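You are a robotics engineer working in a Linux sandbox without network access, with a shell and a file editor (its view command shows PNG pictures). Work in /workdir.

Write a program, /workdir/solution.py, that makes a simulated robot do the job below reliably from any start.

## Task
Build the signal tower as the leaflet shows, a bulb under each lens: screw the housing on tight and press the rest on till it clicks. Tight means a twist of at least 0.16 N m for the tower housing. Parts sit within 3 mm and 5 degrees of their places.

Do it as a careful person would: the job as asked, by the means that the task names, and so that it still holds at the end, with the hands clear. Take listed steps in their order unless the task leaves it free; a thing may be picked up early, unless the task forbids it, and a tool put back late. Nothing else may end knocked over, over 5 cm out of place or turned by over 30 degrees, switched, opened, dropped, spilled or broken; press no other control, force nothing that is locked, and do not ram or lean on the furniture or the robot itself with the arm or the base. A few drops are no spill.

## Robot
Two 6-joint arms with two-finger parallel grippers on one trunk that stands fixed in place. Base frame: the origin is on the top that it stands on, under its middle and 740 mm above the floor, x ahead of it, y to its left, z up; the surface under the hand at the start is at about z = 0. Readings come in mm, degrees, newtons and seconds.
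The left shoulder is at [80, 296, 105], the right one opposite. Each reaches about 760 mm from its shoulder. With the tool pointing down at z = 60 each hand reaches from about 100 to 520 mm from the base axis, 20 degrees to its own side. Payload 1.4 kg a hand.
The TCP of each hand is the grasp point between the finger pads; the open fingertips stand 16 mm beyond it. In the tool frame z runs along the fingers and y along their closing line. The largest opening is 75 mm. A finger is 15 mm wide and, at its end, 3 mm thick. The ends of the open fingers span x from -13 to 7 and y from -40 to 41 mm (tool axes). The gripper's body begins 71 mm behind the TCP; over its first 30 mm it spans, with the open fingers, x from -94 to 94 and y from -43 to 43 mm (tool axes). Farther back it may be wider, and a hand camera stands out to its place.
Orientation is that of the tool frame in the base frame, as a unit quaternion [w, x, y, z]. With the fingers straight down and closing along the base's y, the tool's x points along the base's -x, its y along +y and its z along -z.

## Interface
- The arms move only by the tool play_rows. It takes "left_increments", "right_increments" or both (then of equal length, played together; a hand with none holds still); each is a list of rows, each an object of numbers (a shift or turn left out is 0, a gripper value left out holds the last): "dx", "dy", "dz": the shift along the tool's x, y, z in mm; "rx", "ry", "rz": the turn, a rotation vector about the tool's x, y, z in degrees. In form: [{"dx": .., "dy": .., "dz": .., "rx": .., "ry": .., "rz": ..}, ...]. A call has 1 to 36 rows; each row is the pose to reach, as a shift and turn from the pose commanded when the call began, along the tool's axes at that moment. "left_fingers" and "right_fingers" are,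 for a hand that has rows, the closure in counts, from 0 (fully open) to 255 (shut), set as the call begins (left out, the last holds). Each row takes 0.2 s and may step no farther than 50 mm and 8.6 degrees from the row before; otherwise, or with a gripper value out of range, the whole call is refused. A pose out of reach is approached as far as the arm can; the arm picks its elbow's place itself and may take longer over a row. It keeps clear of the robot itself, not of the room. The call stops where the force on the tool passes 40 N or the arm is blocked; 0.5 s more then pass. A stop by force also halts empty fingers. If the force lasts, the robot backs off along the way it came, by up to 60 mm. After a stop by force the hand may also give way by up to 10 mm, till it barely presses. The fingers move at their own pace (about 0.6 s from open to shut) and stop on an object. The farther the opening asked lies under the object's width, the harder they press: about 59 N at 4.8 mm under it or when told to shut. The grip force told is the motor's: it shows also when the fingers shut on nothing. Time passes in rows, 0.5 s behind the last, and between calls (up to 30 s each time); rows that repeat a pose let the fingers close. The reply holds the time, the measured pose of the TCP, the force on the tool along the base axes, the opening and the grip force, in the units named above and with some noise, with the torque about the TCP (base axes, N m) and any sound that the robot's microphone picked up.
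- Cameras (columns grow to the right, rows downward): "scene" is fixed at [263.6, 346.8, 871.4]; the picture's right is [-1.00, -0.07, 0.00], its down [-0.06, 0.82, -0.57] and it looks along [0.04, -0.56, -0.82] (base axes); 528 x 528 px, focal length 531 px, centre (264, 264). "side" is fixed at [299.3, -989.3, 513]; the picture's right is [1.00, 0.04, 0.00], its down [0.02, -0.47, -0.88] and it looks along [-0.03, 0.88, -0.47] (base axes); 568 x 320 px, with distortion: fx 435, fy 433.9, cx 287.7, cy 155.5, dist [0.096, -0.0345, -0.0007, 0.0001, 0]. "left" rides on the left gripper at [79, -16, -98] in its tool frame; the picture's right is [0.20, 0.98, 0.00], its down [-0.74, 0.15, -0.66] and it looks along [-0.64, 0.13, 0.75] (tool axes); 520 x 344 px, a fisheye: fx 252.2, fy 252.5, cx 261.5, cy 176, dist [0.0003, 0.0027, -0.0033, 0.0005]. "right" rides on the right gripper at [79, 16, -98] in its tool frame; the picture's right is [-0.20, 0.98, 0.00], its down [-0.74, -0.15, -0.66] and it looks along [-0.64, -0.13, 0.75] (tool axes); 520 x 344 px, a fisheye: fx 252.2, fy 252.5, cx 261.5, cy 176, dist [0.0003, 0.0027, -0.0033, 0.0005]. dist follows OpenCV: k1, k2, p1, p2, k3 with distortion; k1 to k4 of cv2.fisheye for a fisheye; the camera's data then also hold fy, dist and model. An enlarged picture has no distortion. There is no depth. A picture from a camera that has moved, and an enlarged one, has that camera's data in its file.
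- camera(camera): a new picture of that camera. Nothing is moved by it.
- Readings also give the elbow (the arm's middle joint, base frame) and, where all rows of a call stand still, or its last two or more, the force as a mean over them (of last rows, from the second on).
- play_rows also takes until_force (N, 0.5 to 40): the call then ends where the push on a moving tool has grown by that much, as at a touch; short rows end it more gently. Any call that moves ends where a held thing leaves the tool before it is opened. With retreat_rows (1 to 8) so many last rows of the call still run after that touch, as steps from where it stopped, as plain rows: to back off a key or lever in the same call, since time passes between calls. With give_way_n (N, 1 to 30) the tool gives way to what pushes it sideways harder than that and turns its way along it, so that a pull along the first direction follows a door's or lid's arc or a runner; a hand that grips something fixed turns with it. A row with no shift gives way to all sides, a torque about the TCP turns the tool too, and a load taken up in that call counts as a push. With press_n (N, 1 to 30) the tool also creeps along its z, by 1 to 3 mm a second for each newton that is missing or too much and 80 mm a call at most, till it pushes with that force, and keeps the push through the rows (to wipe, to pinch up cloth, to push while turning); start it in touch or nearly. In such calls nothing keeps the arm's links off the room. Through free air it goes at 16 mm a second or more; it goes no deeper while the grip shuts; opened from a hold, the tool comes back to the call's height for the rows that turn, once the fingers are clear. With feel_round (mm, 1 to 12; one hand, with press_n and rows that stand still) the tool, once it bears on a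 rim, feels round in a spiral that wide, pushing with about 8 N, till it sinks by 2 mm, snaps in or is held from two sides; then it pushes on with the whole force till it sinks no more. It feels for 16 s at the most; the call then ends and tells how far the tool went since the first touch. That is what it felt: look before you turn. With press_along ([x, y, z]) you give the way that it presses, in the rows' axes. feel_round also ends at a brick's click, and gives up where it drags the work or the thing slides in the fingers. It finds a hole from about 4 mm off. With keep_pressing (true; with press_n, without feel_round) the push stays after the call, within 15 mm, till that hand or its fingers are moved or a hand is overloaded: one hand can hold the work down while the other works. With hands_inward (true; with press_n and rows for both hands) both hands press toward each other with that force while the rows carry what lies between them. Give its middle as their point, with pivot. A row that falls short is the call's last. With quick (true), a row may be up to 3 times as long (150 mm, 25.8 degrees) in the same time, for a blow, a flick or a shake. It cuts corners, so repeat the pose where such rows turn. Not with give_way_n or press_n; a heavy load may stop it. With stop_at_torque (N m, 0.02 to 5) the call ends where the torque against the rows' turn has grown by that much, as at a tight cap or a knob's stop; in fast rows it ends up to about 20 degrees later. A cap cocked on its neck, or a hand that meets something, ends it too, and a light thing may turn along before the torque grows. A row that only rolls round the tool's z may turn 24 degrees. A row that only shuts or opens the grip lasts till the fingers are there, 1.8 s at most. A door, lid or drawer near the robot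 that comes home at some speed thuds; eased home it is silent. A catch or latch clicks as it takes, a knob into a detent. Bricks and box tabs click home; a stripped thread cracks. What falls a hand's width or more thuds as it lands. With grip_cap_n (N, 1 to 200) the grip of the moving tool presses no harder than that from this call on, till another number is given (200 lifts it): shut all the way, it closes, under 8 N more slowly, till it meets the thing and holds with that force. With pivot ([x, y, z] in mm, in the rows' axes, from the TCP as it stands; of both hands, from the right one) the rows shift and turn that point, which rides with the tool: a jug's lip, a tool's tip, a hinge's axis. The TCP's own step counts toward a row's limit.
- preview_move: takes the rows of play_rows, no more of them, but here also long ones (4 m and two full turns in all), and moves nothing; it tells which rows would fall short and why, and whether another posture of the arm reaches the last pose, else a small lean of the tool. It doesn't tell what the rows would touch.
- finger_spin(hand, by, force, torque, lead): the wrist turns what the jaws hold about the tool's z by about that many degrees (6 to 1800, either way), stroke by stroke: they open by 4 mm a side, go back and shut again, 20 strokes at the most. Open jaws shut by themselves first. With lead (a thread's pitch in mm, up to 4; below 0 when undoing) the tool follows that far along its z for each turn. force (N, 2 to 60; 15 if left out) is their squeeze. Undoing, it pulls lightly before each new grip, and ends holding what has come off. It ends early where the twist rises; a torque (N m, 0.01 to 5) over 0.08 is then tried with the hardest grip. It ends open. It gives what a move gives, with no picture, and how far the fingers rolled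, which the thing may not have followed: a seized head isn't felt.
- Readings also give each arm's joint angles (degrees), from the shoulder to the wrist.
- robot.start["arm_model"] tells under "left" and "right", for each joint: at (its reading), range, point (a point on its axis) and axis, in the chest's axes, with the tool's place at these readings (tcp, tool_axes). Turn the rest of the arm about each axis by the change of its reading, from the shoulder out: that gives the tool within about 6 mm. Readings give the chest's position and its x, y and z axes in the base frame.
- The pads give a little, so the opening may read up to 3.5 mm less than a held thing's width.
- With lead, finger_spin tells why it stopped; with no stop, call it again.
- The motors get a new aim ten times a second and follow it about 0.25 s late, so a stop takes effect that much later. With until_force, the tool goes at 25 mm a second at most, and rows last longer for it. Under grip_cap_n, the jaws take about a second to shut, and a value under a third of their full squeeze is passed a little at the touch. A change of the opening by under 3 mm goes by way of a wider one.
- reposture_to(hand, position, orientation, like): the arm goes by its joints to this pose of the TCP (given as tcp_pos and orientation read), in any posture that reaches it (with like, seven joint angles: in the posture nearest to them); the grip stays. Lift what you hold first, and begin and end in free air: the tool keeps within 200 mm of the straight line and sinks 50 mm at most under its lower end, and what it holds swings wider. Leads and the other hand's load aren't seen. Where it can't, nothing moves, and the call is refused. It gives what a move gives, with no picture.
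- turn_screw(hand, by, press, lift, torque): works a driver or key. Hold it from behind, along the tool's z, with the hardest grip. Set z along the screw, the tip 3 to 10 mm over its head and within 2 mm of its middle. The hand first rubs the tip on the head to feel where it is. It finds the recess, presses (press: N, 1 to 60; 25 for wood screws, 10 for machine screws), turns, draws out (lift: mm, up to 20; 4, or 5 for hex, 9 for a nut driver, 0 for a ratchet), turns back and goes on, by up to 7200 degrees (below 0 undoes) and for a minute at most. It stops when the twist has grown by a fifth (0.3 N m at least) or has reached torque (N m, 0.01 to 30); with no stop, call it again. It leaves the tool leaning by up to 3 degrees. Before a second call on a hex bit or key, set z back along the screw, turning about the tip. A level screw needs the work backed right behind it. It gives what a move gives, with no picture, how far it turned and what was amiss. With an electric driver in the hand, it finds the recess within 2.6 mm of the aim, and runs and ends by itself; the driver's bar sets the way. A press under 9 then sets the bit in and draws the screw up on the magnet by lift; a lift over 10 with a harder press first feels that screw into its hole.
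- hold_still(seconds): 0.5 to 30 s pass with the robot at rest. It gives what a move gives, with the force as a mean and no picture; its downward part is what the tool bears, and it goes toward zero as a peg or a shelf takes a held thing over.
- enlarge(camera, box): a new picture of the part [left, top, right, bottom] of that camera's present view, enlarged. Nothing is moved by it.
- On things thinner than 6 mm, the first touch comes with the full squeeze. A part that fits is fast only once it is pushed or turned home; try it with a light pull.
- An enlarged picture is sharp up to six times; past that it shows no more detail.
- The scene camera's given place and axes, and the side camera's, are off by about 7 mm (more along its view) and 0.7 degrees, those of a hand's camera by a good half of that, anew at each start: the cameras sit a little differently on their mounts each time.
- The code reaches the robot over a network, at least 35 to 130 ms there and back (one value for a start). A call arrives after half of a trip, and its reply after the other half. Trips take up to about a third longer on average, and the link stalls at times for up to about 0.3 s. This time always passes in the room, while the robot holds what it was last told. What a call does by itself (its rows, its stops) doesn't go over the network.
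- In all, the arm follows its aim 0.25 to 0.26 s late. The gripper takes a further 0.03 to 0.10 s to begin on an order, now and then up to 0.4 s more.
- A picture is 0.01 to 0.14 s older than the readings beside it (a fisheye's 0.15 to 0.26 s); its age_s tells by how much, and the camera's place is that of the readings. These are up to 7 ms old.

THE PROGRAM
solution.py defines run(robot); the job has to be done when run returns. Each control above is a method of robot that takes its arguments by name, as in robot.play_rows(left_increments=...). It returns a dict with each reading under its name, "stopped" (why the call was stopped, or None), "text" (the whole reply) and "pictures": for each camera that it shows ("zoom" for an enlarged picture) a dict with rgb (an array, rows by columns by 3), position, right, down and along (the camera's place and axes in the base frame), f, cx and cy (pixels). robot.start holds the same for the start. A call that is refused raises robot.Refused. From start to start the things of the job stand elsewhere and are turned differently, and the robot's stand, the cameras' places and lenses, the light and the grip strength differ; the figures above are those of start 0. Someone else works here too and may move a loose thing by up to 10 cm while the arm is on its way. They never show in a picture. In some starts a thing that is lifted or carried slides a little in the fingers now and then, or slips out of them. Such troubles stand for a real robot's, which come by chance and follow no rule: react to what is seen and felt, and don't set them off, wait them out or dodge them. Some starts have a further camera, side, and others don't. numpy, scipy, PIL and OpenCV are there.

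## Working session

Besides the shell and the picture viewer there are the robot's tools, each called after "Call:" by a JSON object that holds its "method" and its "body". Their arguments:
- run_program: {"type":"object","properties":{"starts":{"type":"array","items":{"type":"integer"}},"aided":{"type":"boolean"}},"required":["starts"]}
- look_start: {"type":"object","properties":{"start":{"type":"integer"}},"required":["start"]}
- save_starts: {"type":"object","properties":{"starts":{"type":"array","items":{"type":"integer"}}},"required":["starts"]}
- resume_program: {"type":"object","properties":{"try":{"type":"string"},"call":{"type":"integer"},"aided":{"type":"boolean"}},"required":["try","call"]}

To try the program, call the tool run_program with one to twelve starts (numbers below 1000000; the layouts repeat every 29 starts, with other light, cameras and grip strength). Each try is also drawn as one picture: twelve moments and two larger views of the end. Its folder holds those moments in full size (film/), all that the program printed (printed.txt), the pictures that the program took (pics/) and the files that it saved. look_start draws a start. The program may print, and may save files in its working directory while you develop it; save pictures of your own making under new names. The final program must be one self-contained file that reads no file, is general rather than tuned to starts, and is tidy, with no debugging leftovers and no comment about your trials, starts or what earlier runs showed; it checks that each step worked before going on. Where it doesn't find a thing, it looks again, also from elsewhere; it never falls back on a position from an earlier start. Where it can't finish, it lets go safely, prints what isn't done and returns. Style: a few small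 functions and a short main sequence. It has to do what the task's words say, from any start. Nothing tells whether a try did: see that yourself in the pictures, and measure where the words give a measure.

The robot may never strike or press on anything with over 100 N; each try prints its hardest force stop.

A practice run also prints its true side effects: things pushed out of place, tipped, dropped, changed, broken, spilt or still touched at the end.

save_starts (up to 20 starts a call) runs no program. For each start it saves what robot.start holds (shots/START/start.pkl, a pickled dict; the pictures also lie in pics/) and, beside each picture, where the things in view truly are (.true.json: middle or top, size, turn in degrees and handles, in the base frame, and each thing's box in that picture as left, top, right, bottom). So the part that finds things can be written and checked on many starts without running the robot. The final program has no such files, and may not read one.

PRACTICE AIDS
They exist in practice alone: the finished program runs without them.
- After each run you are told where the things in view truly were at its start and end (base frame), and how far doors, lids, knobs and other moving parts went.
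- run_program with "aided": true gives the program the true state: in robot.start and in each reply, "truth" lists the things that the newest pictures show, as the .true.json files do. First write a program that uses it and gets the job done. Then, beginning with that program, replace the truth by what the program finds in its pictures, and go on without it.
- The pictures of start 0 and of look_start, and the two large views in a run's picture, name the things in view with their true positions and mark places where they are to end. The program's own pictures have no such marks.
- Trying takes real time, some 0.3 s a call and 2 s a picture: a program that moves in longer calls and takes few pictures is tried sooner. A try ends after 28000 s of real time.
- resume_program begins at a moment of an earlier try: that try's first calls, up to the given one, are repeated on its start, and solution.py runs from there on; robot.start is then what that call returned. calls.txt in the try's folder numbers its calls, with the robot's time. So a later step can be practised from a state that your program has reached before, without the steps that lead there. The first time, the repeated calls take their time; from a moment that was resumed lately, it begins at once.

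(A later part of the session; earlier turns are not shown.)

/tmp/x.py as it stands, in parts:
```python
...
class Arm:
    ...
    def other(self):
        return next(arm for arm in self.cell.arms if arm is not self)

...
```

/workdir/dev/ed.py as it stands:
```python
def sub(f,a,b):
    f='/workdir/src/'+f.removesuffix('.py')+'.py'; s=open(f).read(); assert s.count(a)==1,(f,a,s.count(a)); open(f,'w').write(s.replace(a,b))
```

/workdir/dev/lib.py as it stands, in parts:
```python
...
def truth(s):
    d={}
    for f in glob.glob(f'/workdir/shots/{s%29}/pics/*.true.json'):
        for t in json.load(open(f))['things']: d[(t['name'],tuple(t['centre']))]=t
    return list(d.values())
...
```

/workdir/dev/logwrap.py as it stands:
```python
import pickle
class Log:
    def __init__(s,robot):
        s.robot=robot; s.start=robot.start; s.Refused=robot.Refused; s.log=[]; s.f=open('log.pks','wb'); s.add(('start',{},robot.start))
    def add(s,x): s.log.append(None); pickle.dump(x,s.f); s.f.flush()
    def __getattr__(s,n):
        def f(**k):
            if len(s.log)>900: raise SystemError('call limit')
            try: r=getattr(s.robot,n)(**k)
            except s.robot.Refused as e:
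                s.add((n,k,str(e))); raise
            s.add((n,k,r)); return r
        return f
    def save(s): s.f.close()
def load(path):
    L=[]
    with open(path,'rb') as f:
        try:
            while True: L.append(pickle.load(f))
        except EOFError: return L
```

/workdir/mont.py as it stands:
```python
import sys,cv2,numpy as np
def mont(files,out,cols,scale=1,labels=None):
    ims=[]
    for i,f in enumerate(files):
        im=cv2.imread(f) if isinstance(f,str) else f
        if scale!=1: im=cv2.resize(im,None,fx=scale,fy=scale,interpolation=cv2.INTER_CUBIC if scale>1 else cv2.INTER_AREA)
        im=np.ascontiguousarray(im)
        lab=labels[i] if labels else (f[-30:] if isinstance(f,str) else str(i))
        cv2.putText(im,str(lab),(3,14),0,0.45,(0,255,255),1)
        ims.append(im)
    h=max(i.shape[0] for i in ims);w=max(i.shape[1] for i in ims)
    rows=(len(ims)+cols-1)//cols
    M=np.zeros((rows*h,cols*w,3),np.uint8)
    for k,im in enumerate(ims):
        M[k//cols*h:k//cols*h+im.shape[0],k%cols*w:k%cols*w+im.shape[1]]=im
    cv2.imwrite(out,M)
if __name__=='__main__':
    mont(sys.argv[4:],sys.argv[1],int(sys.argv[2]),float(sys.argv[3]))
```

```bash
cd /workdir; cat src/h_steps.py; cat dev/devrun.py
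```

```text
# ---------------------------------------------------------------- handling the parts

def fair_score(part):
    return .45 if part.kind == "bulb" else .54


def sight(cell, arm, part, span):
    """The hand camera's view, and the part as it shows within the span of where it should be, or None."""
    for _ in range(2):
        view = cell.look(arm.hand, part.middle, 60)
        (seen,), score = locate(view, [part], span, 3, cell.neighbours(part) + cell.tower[part.kind == "base":])
        print("  sight", part.kind, seen.foot - part.foot, round(score, 2), kind_of(view, seen))  # DEV
        if score > fair_score(part):
            return view, seen
        cell.act("hold_still", seconds=1)
    return view, None


def measure(cell, arm, part):
    """The part as a close look shows it; one that stands on the table also serves to calibrate."""
    view, seen = sight(cell, arm, part, 15)
    if not seen:
        cell.loose = [p for p in cell.loose if p is not part]
        raise Trouble(f"the {part.kind} is not where it was")
    if seen.axis[2] > .99 and abs(part.foot[2]) < 2.5:
        cell.note(view, seen, part)
        seen, = cell.revise(view, [seen])
    return seen.settled()


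def hover(arm, part, R, opening):
    arm.other.travel(arm.other.rest)
    arm.travel(arm.solve(grip_point(part) - R @ TIP + headroom(part) * UP, R), opening=opening)


def examine(cell, kind, place, choice=0):
    """Look closely at a place, and enter the part in the map if it is there; tells whether it was."""
    above = Part(kind, place + 20 * UP)
    for _, arm, R in any_grips(cell, above)[choice:][:1]:
        before = {arm: arm.q(), arm.other: arm.other.q()}
        with suppress(NoWay):
            hover(arm, above, R, FULL_OPENING)
            view = cell.look(arm.hand, place + 15 * UP, 65)
            found = cell.suspects(view, kind, [place] + blobs(view, kind, place, 45 * (place[2] == 0))[:3])
            print("  examine", kind, place, [(p.middle, p.axis, p.score) for p in found[:1]])  # DEV
            if found and found[0].score > fair_score(found[0]) + .07:
                cell.enter(found[0] if place[2] else resting(kind, found[0].middle * [1, 1, 0], found[0].axis))
                return True
        for arm in before:
            arm.travel(before[arm])
    return False


def search(cell, kind):
    """Find a part that was moved or has fallen, be it on top of the tower."""
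    if np.hypot(*(cell.focus - cell.tower[0].foot)[:2]) < 45 and examine(cell, kind, seat(cell.tower, kind).foot + 3 * UP):
        return
    tried = []
    for count, view in enumerate(outlooks(cell)):
        found = [part for part in cell.detect(view) if part.kind == kind and part.score > .6]
        found = [part for part in found if not any(map(part.overlaps, cell.trusted()))]
        found = found or cell.suspects(view, kind, blobs(view, kind, cell.focus, min(200 + 20 * count, 400))[:10])[:2]
        print("  search", view.name, [(p.middle.round(), round(p.score, 2)) for p in found])  # DEV
        for place in [part.middle * [1, 1, 0] for part in found]:
            tries = sum(np.linalg.norm(place - old) < 15 for old in tried)
            tried.append(place)
            if tries < 3 and examine(cell, kind, place, 3 * tries):
                return
    raise NoWay(f"a {kind} was not found")


def descend(arm, part, R):
    """Bring the open fingers down on either side of the part."""
    arm.move(grip_point(part) - R @ TIP + (headroom(part) - 6) * UP, R, 3)
    arm.move(grip_point(part) - R @ TIP, R, 2, 10)


def fetch(cell, arm, part, R):
    """Take a part with the tool's axes as given."""
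    hover(arm, part, R, gape(part))
    cell.focus = part.middle * [1, 1, 0]
    seen = measure(cell, arm, part)
    descend(arm, seen.moved(8 * UP), R)
    seen = (sight(cell, arm, seen, 7)[1] or seen).settled()
    arm.move(grip_point(seen) - R @ TIP, R, 1.5, 10)
    arm.play([{}] * 3, opening=0)
    arm.hold(seen.pointing(R @ pinched(seen, R)))
    cell.loose.remove(part)
    cell.heard = ""
    check_grip(arm)
    arm.rise(headroom(seen))
    inspect_load(arm, cell.look(arm.hand, arm.load().middle, 55))


def check_grip(arm):
    if not arm.grips(arm.held):
        raise Trouble(f"the {arm.held.kind} is not in the fingers")


def inspect_load(arm, view, others=()):
    """Measure how the held part sits: it may have slid along the fingers or turned between them."""
    check_grip(arm)
    tcp, R = arm.pose()
    (part,), score = locate(view, [arm.load()], 8, 2, others)
    for angle in np.radians([-10, 10, -20, 20]) if score < fair_score(part) + .04 else []:
        (trial,), merit = locate(view, [arm.load().moved(0, rotation(angle * R[:, 1]), tcp + R @ TIP)], 8, 4, others)
        if merit - .06 > score:
            part, score = trial, merit - .06
    if score > fair_score(part) - .06:
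        arm.hold(part)
    print("  held", arm.held.foot, arm.held.axis, round(score, 2), arm.reading("opening"))  # DEV


def let_go(arm):
    """Open the fingers and lift them clear of the part."""
    part, arm.held = arm.load(), None
    arm.play([{}] * 3, opening=gape(part))
    arm.rise(headroom(part))


def held_over(arm, place, R):
    """The TCP at which, with these axes, the held part just touches this place."""
    part = arm.held.moved(0, R)
    return place + part.depth * UP - part.middle


def carry(arm, target, height, posts):
    """Bring the held part this high above its target."""
    merit, R = delivery(arm, arm.held.axis, target, posts)
    if merit == -np.inf:
        raise NoWay(f"the {arm.hand} hand cannot bring the {target.kind} there")
    arm.travel(arm.solve(held_over(arm, target.foot + height * UP, R), R))


def set_down(cell, arm, target):
    """Put the held part on the table, as near to upright as the hand can."""
    carry(arm, target, 25, cell.posts())
    inspect_load(arm, cell.look(arm.hand, arm.load().middle, 55))
    x, y, _ = arm.pose()[1][:, 1]
    R = tool_axes(np.arctan2(-x, y), steadiest(arm.held.axis)[0])
    arm.shift(held_over(arm, target.foot + 6 * UP, R), R)
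    arm.press(3)
    part = arm.load()
    axis = unit(part.axis * ([0, 0, 1] if abs(part.axis[2]) > .7 else [1, 1, 0]))
    cell.loose.append(resting(part.kind, part.middle * [1, 1, 0], axis))
    let_go(arm)


def ferry(cell, part, tower):
    """Move a part to a spot from which it can go on this tower, and turn a fallen one toward upright."""
    arm, R, target = landing(cell, part, any_grips(cell, part), tower)
    print("ferry", part.kind, part.foot, part.axis, target.foot, arm.hand, np.degrees(steadiest(R[2])[0]).round(), np.degrees(steadiest(part.axis @ R)[0]).round())  # DEV
    fetch(cell, arm, part, R)
    set_down(cell, arm, target)


def take(cell, kind):
    """Get a part of this kind into a hand that can put it on the tower."""
    for least_merit in (-16, -20, -25, -30, -np.inf):
        if kind in cell.missing():
            search(cell, kind)
        parts = in_turn(cell, kind)
        for part in [] if parts[0].fallen else parts:
            way = grip_for_tower(cell, part, cell.tower)
            if way and way[0] > least_merit:
                print("take", kind, part.foot, way[1].hand, np.degrees(steadiest(way[2][2])[0]).round(), round(way[0], 1))  # DEV
                fetch(cell, way[1], part, way[2])
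                return way[1]
        try:
            ferry(cell, parts[0], cell.tower)
        except NoWay:       # a doubtful find that no hand can get is looked for anew
            cell.loose = [part for part in cell.loose if part is not parts[0] or part.score > .74]
            if any(arm.held for arm in cell.arms):
                raise
    raise NoWay(f"no hand can bring the {kind} to the tower")


# ---------------------------------------------------------------- building the tower

def upright_at(arm, foot):
    """The tool's pose that brings the held part upright to this place."""
    (tcp, R), part = arm.pose(), arm.load()
    turn = rotation(np.cross(part.axis, UP))
    return foot + turn @ (tcp - part.foot), turn @ R


def see_seat(cell, arm, span=5, learn=False):
    """Measure the held part and the top of the tower in one picture; gives the held part's seat as seen."""
    top = cell.tower[-2:]
    view = cell.look(arm.hand, (arm.load().middle + top[-1].middle) / 2, 65)
    inspect_load(arm, view, top)
    seen, score = locate(view, top, span, 1, [arm.load(), *cell.neighbours(top[0])])
    print("  tower", seen[-1].foot - top[-1].foot, seen[-1].axis, round(score, 2))  # DEV
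    if score < .36:
        raise Trouble("the top of the tower does not show")
    if learn:
        widest = max((-1, 0), key=lambda i: top[i].radius)
        cell.note(view, seen[widest], cell.tower[0], top[widest].foot[2])
    return seat(seen, arm.held.kind)


def align(cell, arm, gap):
    """Steer the held part by sight until it hangs upright over its seat, this far above it."""
    for _ in range(4):
        goal = see_seat(cell, arm).foot + gap * UP
        miss = goal - arm.load().foot
        print("  miss", miss, round(angle_between(arm.load().axis, UP), 1))  # DEV
        if np.hypot(*miss[:2]) < 1.2 and abs(miss[2]) < 3 and angle_between(arm.load().axis, UP) < 2.5:
            return
        arm.shift(*upright_at(arm, goal), 8)


def bring_to_tower(cell, arm):
    """Bring the held part to just above where it begins to engage."""
    target = seat(cell.tower, arm.held.kind)
    top = cell.tower[-1].foot[2] + cell.tower[-1].height - target.foot[2]
    carry(arm, target, top + 15, cell.posts(tower=[]))
    target = see_seat(cell, arm, 11, learn=True)
    if np.hypot(*(target.foot - arm.load().foot)[:2]) > 3:
        arm.shift(*upright_at(arm, target.foot + (top + 12) * UP))
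    gap = 16 if target.kind == "housing" else 11
    arm.shift(*upright_at(arm, target.foot + gap * UP), 10)
    cell.calibrate()
    align(cell, arm, gap)


def press_home(cell, arm):
    """Press the held part down till it clicks, or the housing till it rests on its thread; tells whether it did."""
    options = {}
    for force in (8, 15, 20):
        arm.press(force, rows=12, **options)
        print("  pressed", cell.heard, arm.reading("force"), arm.load().foot - seat(cell.tower, arm.held.kind).foot)  # DEV
        if "snap" in cell.heard:
            return True
        if arm.held.kind == "housing" and (see_seat(cell, arm).foot - arm.load().foot)[2] > -8:
            return True
        on_rim = (arm.load().foot - seat(cell.tower, arm.held.kind).foot)[2] > 2.5
        options = {"feel_round": 4} if on_rim else {}
    return False


def add(cell, kind):
    """Put the next part on the tower."""
    arm = take(cell, kind)
    for _ in range(2):
        bring_to_tower(cell, arm)
        if press_home(cell, arm):
            cell.tower.append(seat(cell.tower, kind))
            return let_go(arm)
        arm.rise(20)
    raise Trouble(f"the {kind} did not go home")


def build_up(cell, count):
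    """Go on in the leaflet's order until so many parts are on the base."""
    while len(cell.tower) <= count:
        add(cell, ORDER[len(cell.tower) - 1])


def turn_housing(arm, stroke):
    """One stroke there and back; tells whether the twist rose to tight, and after how many degrees."""
    arm.play([{}] * 3, opening=0)
    check_grip(arm)
    before, tight = arm.pose()[1], False
    try:
        arm.follow(np.vstack([arm.q(), stroke[1:]]), stop_at_torque=.25, press_n=3)
    except Trouble as stop:
        tight = "torque grew" in str(stop)
    turn = angle_between(before[:, 1], arm.pose()[1][:, 1])
    print("  stroke", round(turn), tight, arm.reading("ft_torque"), arm.reading("force"), arm.load().foot)  # DEV
    arm.play([{}] * 3, opening=2 * arm.held.radius + 14)
    arm.follow(np.vstack([arm.q(), stroke[min(int(turn / 10), len(stroke) - 1)::-1]]))
    return tight, turn


def tighten(cell):
    """Screw the housing down till it stops by its twist, and does so again at once."""
    base, housing = cell.tower
    arm, R = widest_stroke(cell)
    print("tighten", arm.hand, len(R), angle_between(R[0, :, 2], -UP))  # DEV
    hover(arm, housing, R[0], gape(housing))
    housing = seat([measure(cell, arm, base)], "housing")
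    descend(arm, housing.moved(2 * UP), R[0])
    arm.hold(housing)
    stroke, stops = arm.solve(grip_point(housing) + 2 * UP - R @ TIP, R), 0
    for _ in range(150 // (len(R) - 1) + 3):
        tight, turn = turn_housing(arm, stroke)
        cell.screwed += turn
        stops = tight * (1 + stops * (turn < 20))
        if stops == 2:
            break
    let_go(arm)
    if stops < 2 or cell.screwed < 360:
        raise Trouble("the housing did not run down its thread and get tight")


def clear_site(cell):
    """Move aside the parts that the growing tower would block."""
    tower, waiting = cell.tower[:1], {kind: in_turn(cell, kind) for kind in ORDER}
    for kind in ORDER:
        part = waiting[kind].pop(0) if waiting[kind] else None
        if part and len(tower) > 1 and np.linalg.norm(part.foot - tower[0].foot) < 180:
            if all(way[0] < -12 for way in grips(cell, part, cell.posts(part, tower))):
                ferry(cell, part, tower)
        tower = tower + [seat(tower, kind)]


def recover(cell):
    """After trouble: let the arms settle, rise clear, and stand a part that is still held on the table."""
    cell.act("hold_still", seconds=3)
    for arm in cell.arms:
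        if arm.held and not (arm.grips(arm.held) and arm.held.kind in cell.missing()):
            cell.focus, arm.held = arm.load().middle * [1, 1, 0], None
        if np.abs(arm.q() - arm.rest).max() > .1:
            arm.shunned.append(arm.q())
            if not arm.held and arm.reading("gripper_force") > 5:
                arm.play([{}] * 3, opening=min(arm.reading("opening") + 22, FULL_OPENING))
            if arm.pose()[0][2] < 65 or arm.clearance(arm.q(), arm.reading("opening"), cell.posts()) < 5:
                with suppress(Trouble):
                    arm.rise(45)
        if arm.held:
            set_down(cell, arm, landing(cell, arm.load(), [(0, arm, arm.pose()[1])], cell.tower)[2])


def persist(cell, step, *arguments):
    """Do a step, and try it again after trouble."""
    failures = 0
    while failures < 8:
        try:
            if failures:
                recover(cell)
            return step(cell, *arguments)
        except Trouble as trouble:
            print(f"trouble: {trouble}")
            failures += 4 if isinstance(trouble, NoWay) else 1
    raise Trouble("it failed again and again")


def run(robot):
    cell = Cell(robot)
    try:
        persist(cell, survey)
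        persist(cell, clear_site)
        for count, kind in enumerate(ORDER, 1):
            persist(cell, build_up, count)
            if kind == "housing":
                persist(cell, tighten)
        print("The tower is built.")
    except Trouble as trouble:
        print(f"Not done: {', '.join(ORDER[max(len(cell.tower) - 1, 0):])} ({trouble}).")
        with suppress(Trouble):
            recover(cell)
    for arm in cell.arms:
        with suppress(Trouble):
            arm.travel(arm.rest)
import sys,glob,os,pickle,time,traceback,copyreg
os.environ['OMP_NUM_THREADS']='1'
sys.path.insert(0,'/workdir/dev')
for f in sorted(glob.glob('/workdir/src/*.py')): exec(compile(open(f).read(),f,'exec'))
np.set_printoptions(precision=2,suppress=True,linewidth=170)
cv2.setNumThreads(1)
from logwrap import Log
SKIP=('left_','right_','chest','t:','left joints allow','right joints allow')
def extra(r): return [l for l in r['text'].split('\n') if l.strip() and not l.startswith(SKIP)]
def checkpoint(cell,label,base=0):
    r=cell.robot; cell.robot=None
    for v in cell.whole.values(): v.blurred={}
    pickle.dump(cell,open(f'cell_{label}.pkl','wb')); cell.robot=r
    print('checkpoint',label,'call',base+len(r.log)-1)
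def restore(robot,path):
    cell=pickle.load(open('/workdir/runs/'+path,'rb')); cell.robot=robot
    if 'left_tcp_pos' in robot.start: cell.reply=robot.start
    for p in cell.loose+cell.tower+[a.held for a in cell.arms if a.held]: p.__init__(p.kind,p.foot,p.axis,p.score)
    return cell
def show(cell,name='map'):
    print(name,' '.join(f"{p.kind[:4]}({p.foot[0]:.0f},{p.foot[1]:.0f}|{p.score:.2f})" for p in cell.tower+cell.loose))
_n=[0]
def overlay(view,parts,others=(),name=None,sc=1):
    im=cv2.resize(view.rgb[...,::-1],None,fx=sc,fy=sc,interpolation=cv2.INTER_CUBIC)
    _,uv,_=visible_edges(view,parts,others)
    for u in (uv+.5)*sc-.5:
        if np.abs(u).max()<5e3: cv2.circle(im,(int(u[0]*16),int(u[1]*16)),16,(255,0,255),-1,cv2.LINE_AA,4)
    if name: cv2.imwrite(name,im)
    return im
_locate=locate; ROBOT=[None]
def locate(view,parts,span,lean,others=()):
    r=_locate(view,parts,span,lean,others)
    if DRAW:
        _n[0]+=1; overlay(view,r[0],others,f'fit_{len(ROBOT[0].log)-1 if ROBOT[0] else 0:03}_{_n[0]:03}.jpg')
    return r
DRAW=True
_run=run; _add=add; _survey=survey
T0=time.time()
def survey(cell):
    _survey(cell); show(cell); print('survey time',round(time.time()-T0),'rack',len(cell.rack)); checkpoint(cell,'00')
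def add(cell,kind):
    print('==',kind,'t',round(time.time()-T0),'call',len(cell.robot.log)-1)
    _add(cell,kind); checkpoint(cell,f'{len(cell.tower)-1:02}')
_tighten=tighten
def tighten(cell):
    _tighten(cell); checkpoint(cell,'01t')
def run(robot):
    robot=ROBOT[0]=Log(robot); out=sys.stdout; sys.stdout=f=open('out.txt','w',buffering=1)
    try: _run(robot)
    finally:
        sys.stdout=out; f.close(); robot.save()
        L=open('out.txt').read().splitlines()
        print('\n'.join([l for l in L if l.startswith(('trouble','Not done','The tower'))][-6:]),f'[{time.time()-T0:.0f}s cpu {time.process_time():.0f}]')
```

```bash
cd /workdir/dev; python3 - <<'E'
from ed import sub
sub('c_parts', "< self.radius + other.radius - 8\n", "< max(self.radius + other.radius - 8, 15)\n")
E
cd ..; cat dev/lib.py | head -60; ls shots/5 shots/5/pics; ls runs | tail -30; python3 mont.py v/a.png 2 1.0 shots/5/pics/*scene.png shots/9/pics/*scene.png
```

```text
import glob,sys,pickle,json,time
sys.path.insert(0,'/workdir')
from mont import mont
for f in sorted(glob.glob('/workdir/src/*.py')): exec(compile(open(f).read(),f,'exec'))
np.set_printoptions(precision=2,suppress=True,linewidth=170)
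def truth(s):
    d={}
    for f in glob.glob(f'/workdir/shots/{s%29}/pics/*.true.json'):
        for t in json.load(open(f))['things']: d[(t['name'],tuple(t['centre']))]=t
    return list(d.values())
def start(s): return pickle.load(open(f'/workdir/shots/{s}/start.pkl','rb'))
def true_leaflet(s):
    t=[t for t in truth(s) if t['name']=='leaflet'][0]; a=np.radians(t['yaw'])
    return np.r_[(np.array(t['centre'])-96.5*np.cross(UP,heading(a)))[:2],a]
from logwrap import load
import types
_m=types.ModuleType('devrun'); _m.__dict__.update(globals()); sys.modules['devrun']=_m
def cellof(run,label): return pickle.load(open(f'/workdir/runs/{run}/cell_{label}.pkl','rb'))
def logof(run): return load(f'/workdir/runs/{run}/log.pks')
def viewof(L,i,cell=None):
    n,k,r=L[i]; nm=k['camera']; v=View(nm,r['pictures'].get('zoom') or r['pictures'][nm])
    return v.correct(cell.errors[nm]) if cell else v
def overlay(view,parts,others=(),name=None,sc=1):
    im=cv2.resize(view.rgb[...,::-1],None,fx=sc,fy=sc,interpolation=cv2.INTER_CUBIC)
    _,uv,_=visible_edges(view,parts,others)
    for u in (uv+.5)*sc-.5:
        if np.abs(u).max()<5e3: cv2.circle(im,(int(u[0]*16),int(u[1]*16)),16,(255,0,255),-1,cv2.LINE_AA,4)
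    if name: cv2.imwrite(name,im)
    return im
def recs(pattern='*'):
    return [r for f in sorted(glob.glob(f'/workdir/dev/rec_{pattern}.pkl')) for r in pickle.load(open(f,'rb'))]
def rview(r): return View(r['hand'],r['picture']).correct(r['error'])
def rtruth(r,p):
    nm={'housing':'tower housing','bulb':'led bulb','cap':'tower cap','buzzer':'buzzer'}.get(p.kind,'lens')
    T=[t for t in r['truth'] or [] if t['name']==nm]
    return min(T,key=lambda t:np.linalg.norm(t['centre']-p.middle),default=None)
def crop(v,p,half=30,size=260,gain=True):
    c=v.project(p.middle); h=half*v.scale(p.middle); s=size/(2*h)
    im=cv2.warpAffine(v.rgb[...,::-1],np.array([[s,0,size/2-s*c[0]],[0,s,size/2-s*c[1]]]),(size,size),flags=cv2.INTER_CUBIC)
    return np.clip((im/np.percentile(im,98))**.7*255,0,255).astype(np.uint8) if gain else im
def scatter(sets,title,size=420):
    im=np.full((size,size,3),255,np.uint8); A=np.vstack([np.c_[x,y] for x,y,c in sets]); lo,hi=A.min(0),A.max(0)
    for x,y,c in sets:
        for p in (np.c_[x,y]-lo)/(hi-lo+1e-9)*(size-60)+30: cv2.circle(im,(int(p[0]),size-int(p[1])),2,c,-1)
    cv2.putText(im,f'{title} x {lo[0]:.0f}..{hi[0]:.0f} y {lo[1]:.0f}..{hi[1]:.0f}',(4,14),0,.42,(0,0,0)); cv2.rectangle(im,(0,0),(size-1,size-1),(0,0,0)); return im
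shots/5:
pics
start.pkl

shots/5/pics:
000_left.json
000_left.png
000_left.true.json
000_right.json
000_right.png
000_right.true.json
000_scene.json
000_scene.png
000_scene.true.json
000_side.json
000_side.png
000_side.true.json
039_start113
039_start114
039_start115
039_start116
039_start117
039_start118
039_start119
039_start120
039_start122
039_start124
039_start126
040_start119
041_start119
042_start119
043_start119
044_start119
045_start119
046_start119
047_start127
047_start128
047_start129
047_start130
047_start131
047_start132
047_start133
047_start134
047_start135
047_start136
047_start137
047_start138
```

View /workdir/v/a.png

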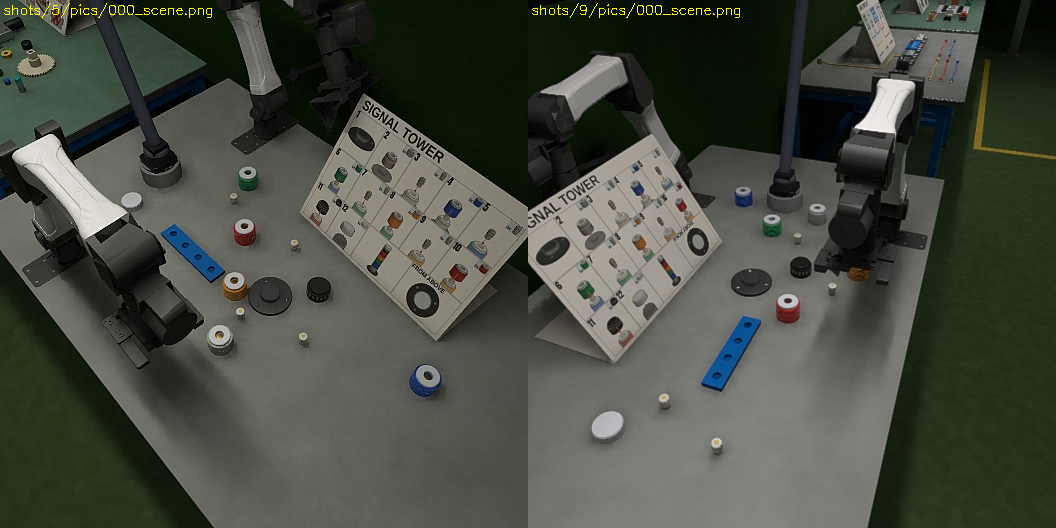

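```bash
cd /workdir/dev; python3 - <<'E'
from lib import *
for s in (5,9,7):
    print('layout',s)
    try:
        for t in truth(s):
            c=np.array(t['centre']); print('  ',t['name'],c.round(),t.get('yaw'),[round(np.hypot(*(c-SHOULDER[h])[:2])) for h in SHOULDER])
    except Exception as e: print(e)
E
ls /workdir/dev /workdir/runs | tr '\n' ' ' | cut -c1-3000
```

```text
layout 5
   tower housing [ 464. -195.   21.] -118.0 [639, 417]
   led bulb [198.  69.  13.] -46.0 [269, 394]
   lens [783.  27.  21.] -14.0 [773, 794]
   led bulb [396.  75.  13.] -172.0 [404, 504]
   lens [175. 135.  21.] 72.0 [201, 450]
   led bulb [570. -75.  13.] 69.0 [633, 557]
   lens [389. -94.  21.] -172.0 [513, 388]
   led bulb [ 445. -127.   13.] 144.0 [575, 422]
   lens [295.  17.  21.] 94.0 [368, 395]
   buzzer [512.  30.  16.] 56.0 [527, 560]
   tower cap [  34. -113.   10.] -178.0 [414, 189]
   leaflet [549. 233. 133.] -6.0 [494, 723]
layout 9
   tower housing [ 52. 111.  21.] 124.0 [189, 411]
   led bulb [326. 230.  13.] 120.0 [275, 593]
   lens [  31. -112.   21.] -130.0 [413, 190]
   led bulb [743. 165.  13.] -167.0 [696, 826]
   lens [142.  18.  21.] -130.0 [294, 328]
   led bulb [698.  44.  13.] 56.0 [687, 725]
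   lens [240. 267.  21.] -50.0 [183, 595]
   led bulb [169.  97.  13.] 174.0 [230, 412]
   lens [419. 163.  21.] 26.0 [384, 586]
   buzzer [275. 141.  16.] 102.0 [267, 491]
   tower cap [768. -19.  10.] -69.0 [777, 762]
   leaflet [ 438. -184.  133.] 178.0 [614, 395]
layout 7
   tower housing [253. 299.  21.] -79.0 [193, 629]
   led bulb [607. 431.  13.] 175.0 [562, 913]
   lens [101. -54.  21.] 162.0 [356, 249]
   led bulb [231. 108.  13.] 88.0 [257, 442]
   lens [491. 272.  21.] -122.0 [432, 716]
   led bulb [565. 326.  13.] -162.0 [506, 804]
   lens [159. 177.  21.] 67.0 [158, 487]
   led bulb [304. 139.  13.] -64.0 [292, 502]
   lens [443. 527.  21.] -97.0 [445, 911]
   buzzer [402. 132.  16.] 11.0 [381, 551]
   tower cap [343. 487.  10.] 63.0 [339, 836]
   leaflet [553.  26. 133.] -129.0 [564, 591]
/workdir/dev: __pycache__ ba.pkl brief.sh build.py bulbs_far.pkl cal.pkl cam.py cases.pkl close.pkl close_ref.pkl devrun.py drops.pkl e1.py e2.py e3.py e4.py ed.py far.pkl fit.py kin.py lib.py logwrap.py mv.py near.pkl o1.txt o2.txt obs14.pkl obs17.pkl obs18.pkl obs23.pkl pose14.pkl pose17.pkl pose18.pkl pose23.pkl push.py rake.py rec.py rec_019_start0.pkl rec_019_start2.pkl rec_019_start3.pkl rec_019_start4.pkl rec_019_start6.pkl rec_019_start7.pkl rec_019_start8.pkl t1.py t10.py t11.py t12.py t13.py t14.py t15.py t16.py t17.py t18.py t19.py t2.py t20.py t21.py t22.py t23.py t24.py t25.py t26.py t27.py t28.py t29.py t3.py t30.py t31.py t32.py t33.py t34.py t35.py t36.py t37.py t38.py t39.py t4.py t40.py t41.py t42.py t43.py t44.py t45.py t46.py t47.py t48.py t49.py t5.py t50.py t51.py t52.py t53.py t54.py t55.py t56.py t57.py t58.py t6.py t60.py t61.py t62.py t63.py t64.py t65.py t66.py t67.py t68.py t69.py t7.py t70.py t71.py t72.py t8.py t9.py  /workdir/runs: 003_start14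 004_start14 005_start5 006_start14 006_start17 006_start18 006_start23 007_start14 008_start23 009_start1 009_start11 009_start22 009_start32 009_start6 009_start9 010_start14 011_start14 012_start14 013_start14 014_start14 015_start14 016_start14 016_start2 017_start14 018_start14 019_start0 019_start1 019_start2 019_start3 019_start4 019_start6 019_start7 019_start8 020_start3 021_start1 022_start6 023_start0 023_start1 023_start10 023_start11 023_start3 023_start4 023_start6 023_start7 024_start2 025_start12 025_start14 025_start17 025_start2 026_start0 026_start10 026_start4 026_start6 027_start10 027_start12 027_start13 027_start15 027_start16 027_start17 027_start18 027_start19 027_start20 027_start21 027_start22 027_start4 028_start5 029_start9 030_start10 030_start43 030_start52 030_start53 030_start54 030_start55 030_start56 030_start57 030_start60 030_start63 030_start66 030_start67 031_start12 031_start17 031_start2 031_start20 031_start22 031_start24 032_start100 032_start101 032_start102 032_start103 032_start104 032_start105 032_start106 032_start107 032_start108 032_start109 032_start110 032_start111 033_start109 034_start63 035_start63 036_start63 037_start55 038_start67 039_start112 039_start113 039_start114 039_start115 039_start116 039_start117 039_start118 039_start119 039_start120 039_start122 039_start124 039_start126 040_start119 041_start119 042_start119 043_start119 044_start119 045_start119 046_start119 047_start127 047_start128 047_start129 047_start130 047_start131 047_start132 047_start133 047_start134 047_start135 047_start136 047_start137 047_start138 
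```

```bash
cd /workdir/dev; wc -l push.py rake.py; cat push.py | cut -c1-220 | head -70; echo ------; cat rake.py | cut -c1-220 | head -50; tail -5 ../runs/028_start5/out.txt ../runs/029_start9/out.txt | cut -c1-250
```

```text
  34 push.py
  36 rake.py
  70 total
NAIL = np.array([1.5, 0, 15.])
def nudges(cell, part, height):
    ways=[]
    posts=cell.posts(part)
    for arm in cell.arms:
        out = unit((part.foot - SHOULDER[arm.hand]) * [1, 1, 0])
        for side in (1,-1):
            across = side*np.cross(UP,out)
            for pitch in (12,15,18,21,24,28,34):
              for turn in (-24,-16,-8,0,8,16,24):
                for roll in (90,-90):
                    R = banked(arm, tool_axes(np.arctan2(out[1], out[0]) + np.radians(turn), np.radians(90 - pitch)), roll)
                    for beyond in range(20,-12,-2):
                        first = part.foot + height*UP + beyond*out - (part.radius+14)*across
                        path = first + np.array([25*UP-5*out, 0*UP, 12*across, 12*across+STROKE*(across-SLANT*out)/2, 12*across+STROKE*(across-SLANT*out)])
                        q = arm.solve(path - R @ NAIL, R)
                        if arm.leeway(q).min() > 0:
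                            gap=arm.clearance(q, 0, posts, planning=True).min()
                            if gap>MINGAP: ways.append((-beyond-min(gap,6)/3-.2*turn*side, beyond,round(gap,1), side,pitch, turn, roll, arm, R, path-part.foot))
                            break
    return sorted(ways, key=lambda o:o[0])
STROKE=22; SLANT=1.; MINGAP=-3
def nudge(cell, part, height):
    *info,arm,R,path=nudges(cell,part,height)[0]; print('nudge',np.round(info,1),arm.hand)
    arm.other.travel(arm.other.rest)
    arm.travel(arm.solve(part.foot+path[0]-R@NAIL,R),opening=0)
    seen=measure(cell,arm,part); print('seen',seen.foot,seen.axis)
    def tell(n):
        tcp,A=arm.pose(); print(n,'nail',tcp+A@NAIL,'q',np.degrees(arm.q()).round(),'F',arm.reading('force'),[ (t['centre'],t.get('tilt')) for t in cell.call('camera',camera='scene')['truth'] if np.linalg.norm(np.array(t
    arm.shift(seen.foot+path[1]-R@NAIL,R,5); tell('beside'); cell.look(arm.hand,part.middle,70)
    arm.follow(np.vstack([arm.q(),arm.solve(seen.foot+path[2:]-R@NAIL,R)]),4); tell('pushed'); cell.look(arm.hand,part.middle,70)
    arm.rise(30)
    seen=sight(cell,arm,part.moved(path[-1]*[1,1,0]+path[-1]*0-path[2]*[1,1,0]),22)[1]
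    part.foot=seen.foot*[1,1,0]; print('now',part.foot,np.linalg.norm((part.foot-SHOULDER[arm.hand])[:2]))
------
NAIL = np.array([1.5, 0, 14.])
def rake_path(cell, part):
    ways=[]
    for arm in cell.arms:
        inward = unit((SHOULDER[arm.hand] - part.foot) * [1, 1, 0])
        for pitch in (12,15,18,21,25,30,35):
          for turn in (-15,0,15):
           for sign in (1,-1):
            R = tool_axes(np.arctan2(-inward[1], -inward[0]) + np.radians(turn), np.radians(90 - np.linspace(pitch,45,9))) @ rotation(sign*np.pi/2*UP)
            for short in range(0, 15, 1):
                touch = part.foot + (part.height+2.4) * UP + (short+np.linspace(0,LEN,9)[:,None]) * inward
                q = arm.solve(touch - R @ NAIL + np.array([0,10])[:,None,None]*UP, R)
                if arm.leeway(q).min() > 0:
                    gap=arm.clearance(q, 0, cell.posts(part), planning=True).min()
                    if gap>1: ways.append((short-min(gap,8)/2-pitch/5, short,gap, pitch, turn, sign, arm, R, touch-part.foot))
                    break
    return sorted(ways, key=lambda o:o[0])
def rake(cell, part, force=3):
    *info,arm,R,touch=rake_path(cell,part)[0]; print('rake',info,arm.hand)
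    arm.other.travel(arm.other.rest)
    arm.travel(arm.solve(part.foot+touch[1]+25*UP-R[0]@NAIL,R[0]),opening=0)
    seen=measure(cell,arm,part); print('seen',seen.foot,seen.axis)
    arm.shift(seen.foot+touch[0]+12*UP-R[0]@NAIL,R[0],10)
    def tell(n):
        tcp,A=arm.pose(); print(n,'nail',tcp+A@NAIL,'q',np.degrees(arm.q()).round(),'F',arm.reading('force'),[ (t['centre'],t.get('tilt')) for t in cell.call('camera',camera='scene')['truth'] if np.linalg.norm(np.array(t
        cell.look(arm.hand,part.middle,80)
    tell('above')
    arm.press(force); tell('pressed')
    tcp,A=arm.pose(); nail=tcp+A@NAIL; inward=unit(touch[1]-touch[0])
    for k in range(1,7):
        tcp,A=arm.pose(); here=tcp+A@NAIL; B=rotation(np.radians(PITCH)*np.cross(inward,UP))@A
        q=arm.solve(here+5*inward-B@NAIL,B)
        arm.follow(np.vstack([arm.q(),q]),2,press_n=force,press_along=(-UP@A).tolist()); tell(f'drawn {k}')
    arm.rise(30); tell('risen')
PITCH=1.5
LEN=130tail: option used in invalid context -- 5
```

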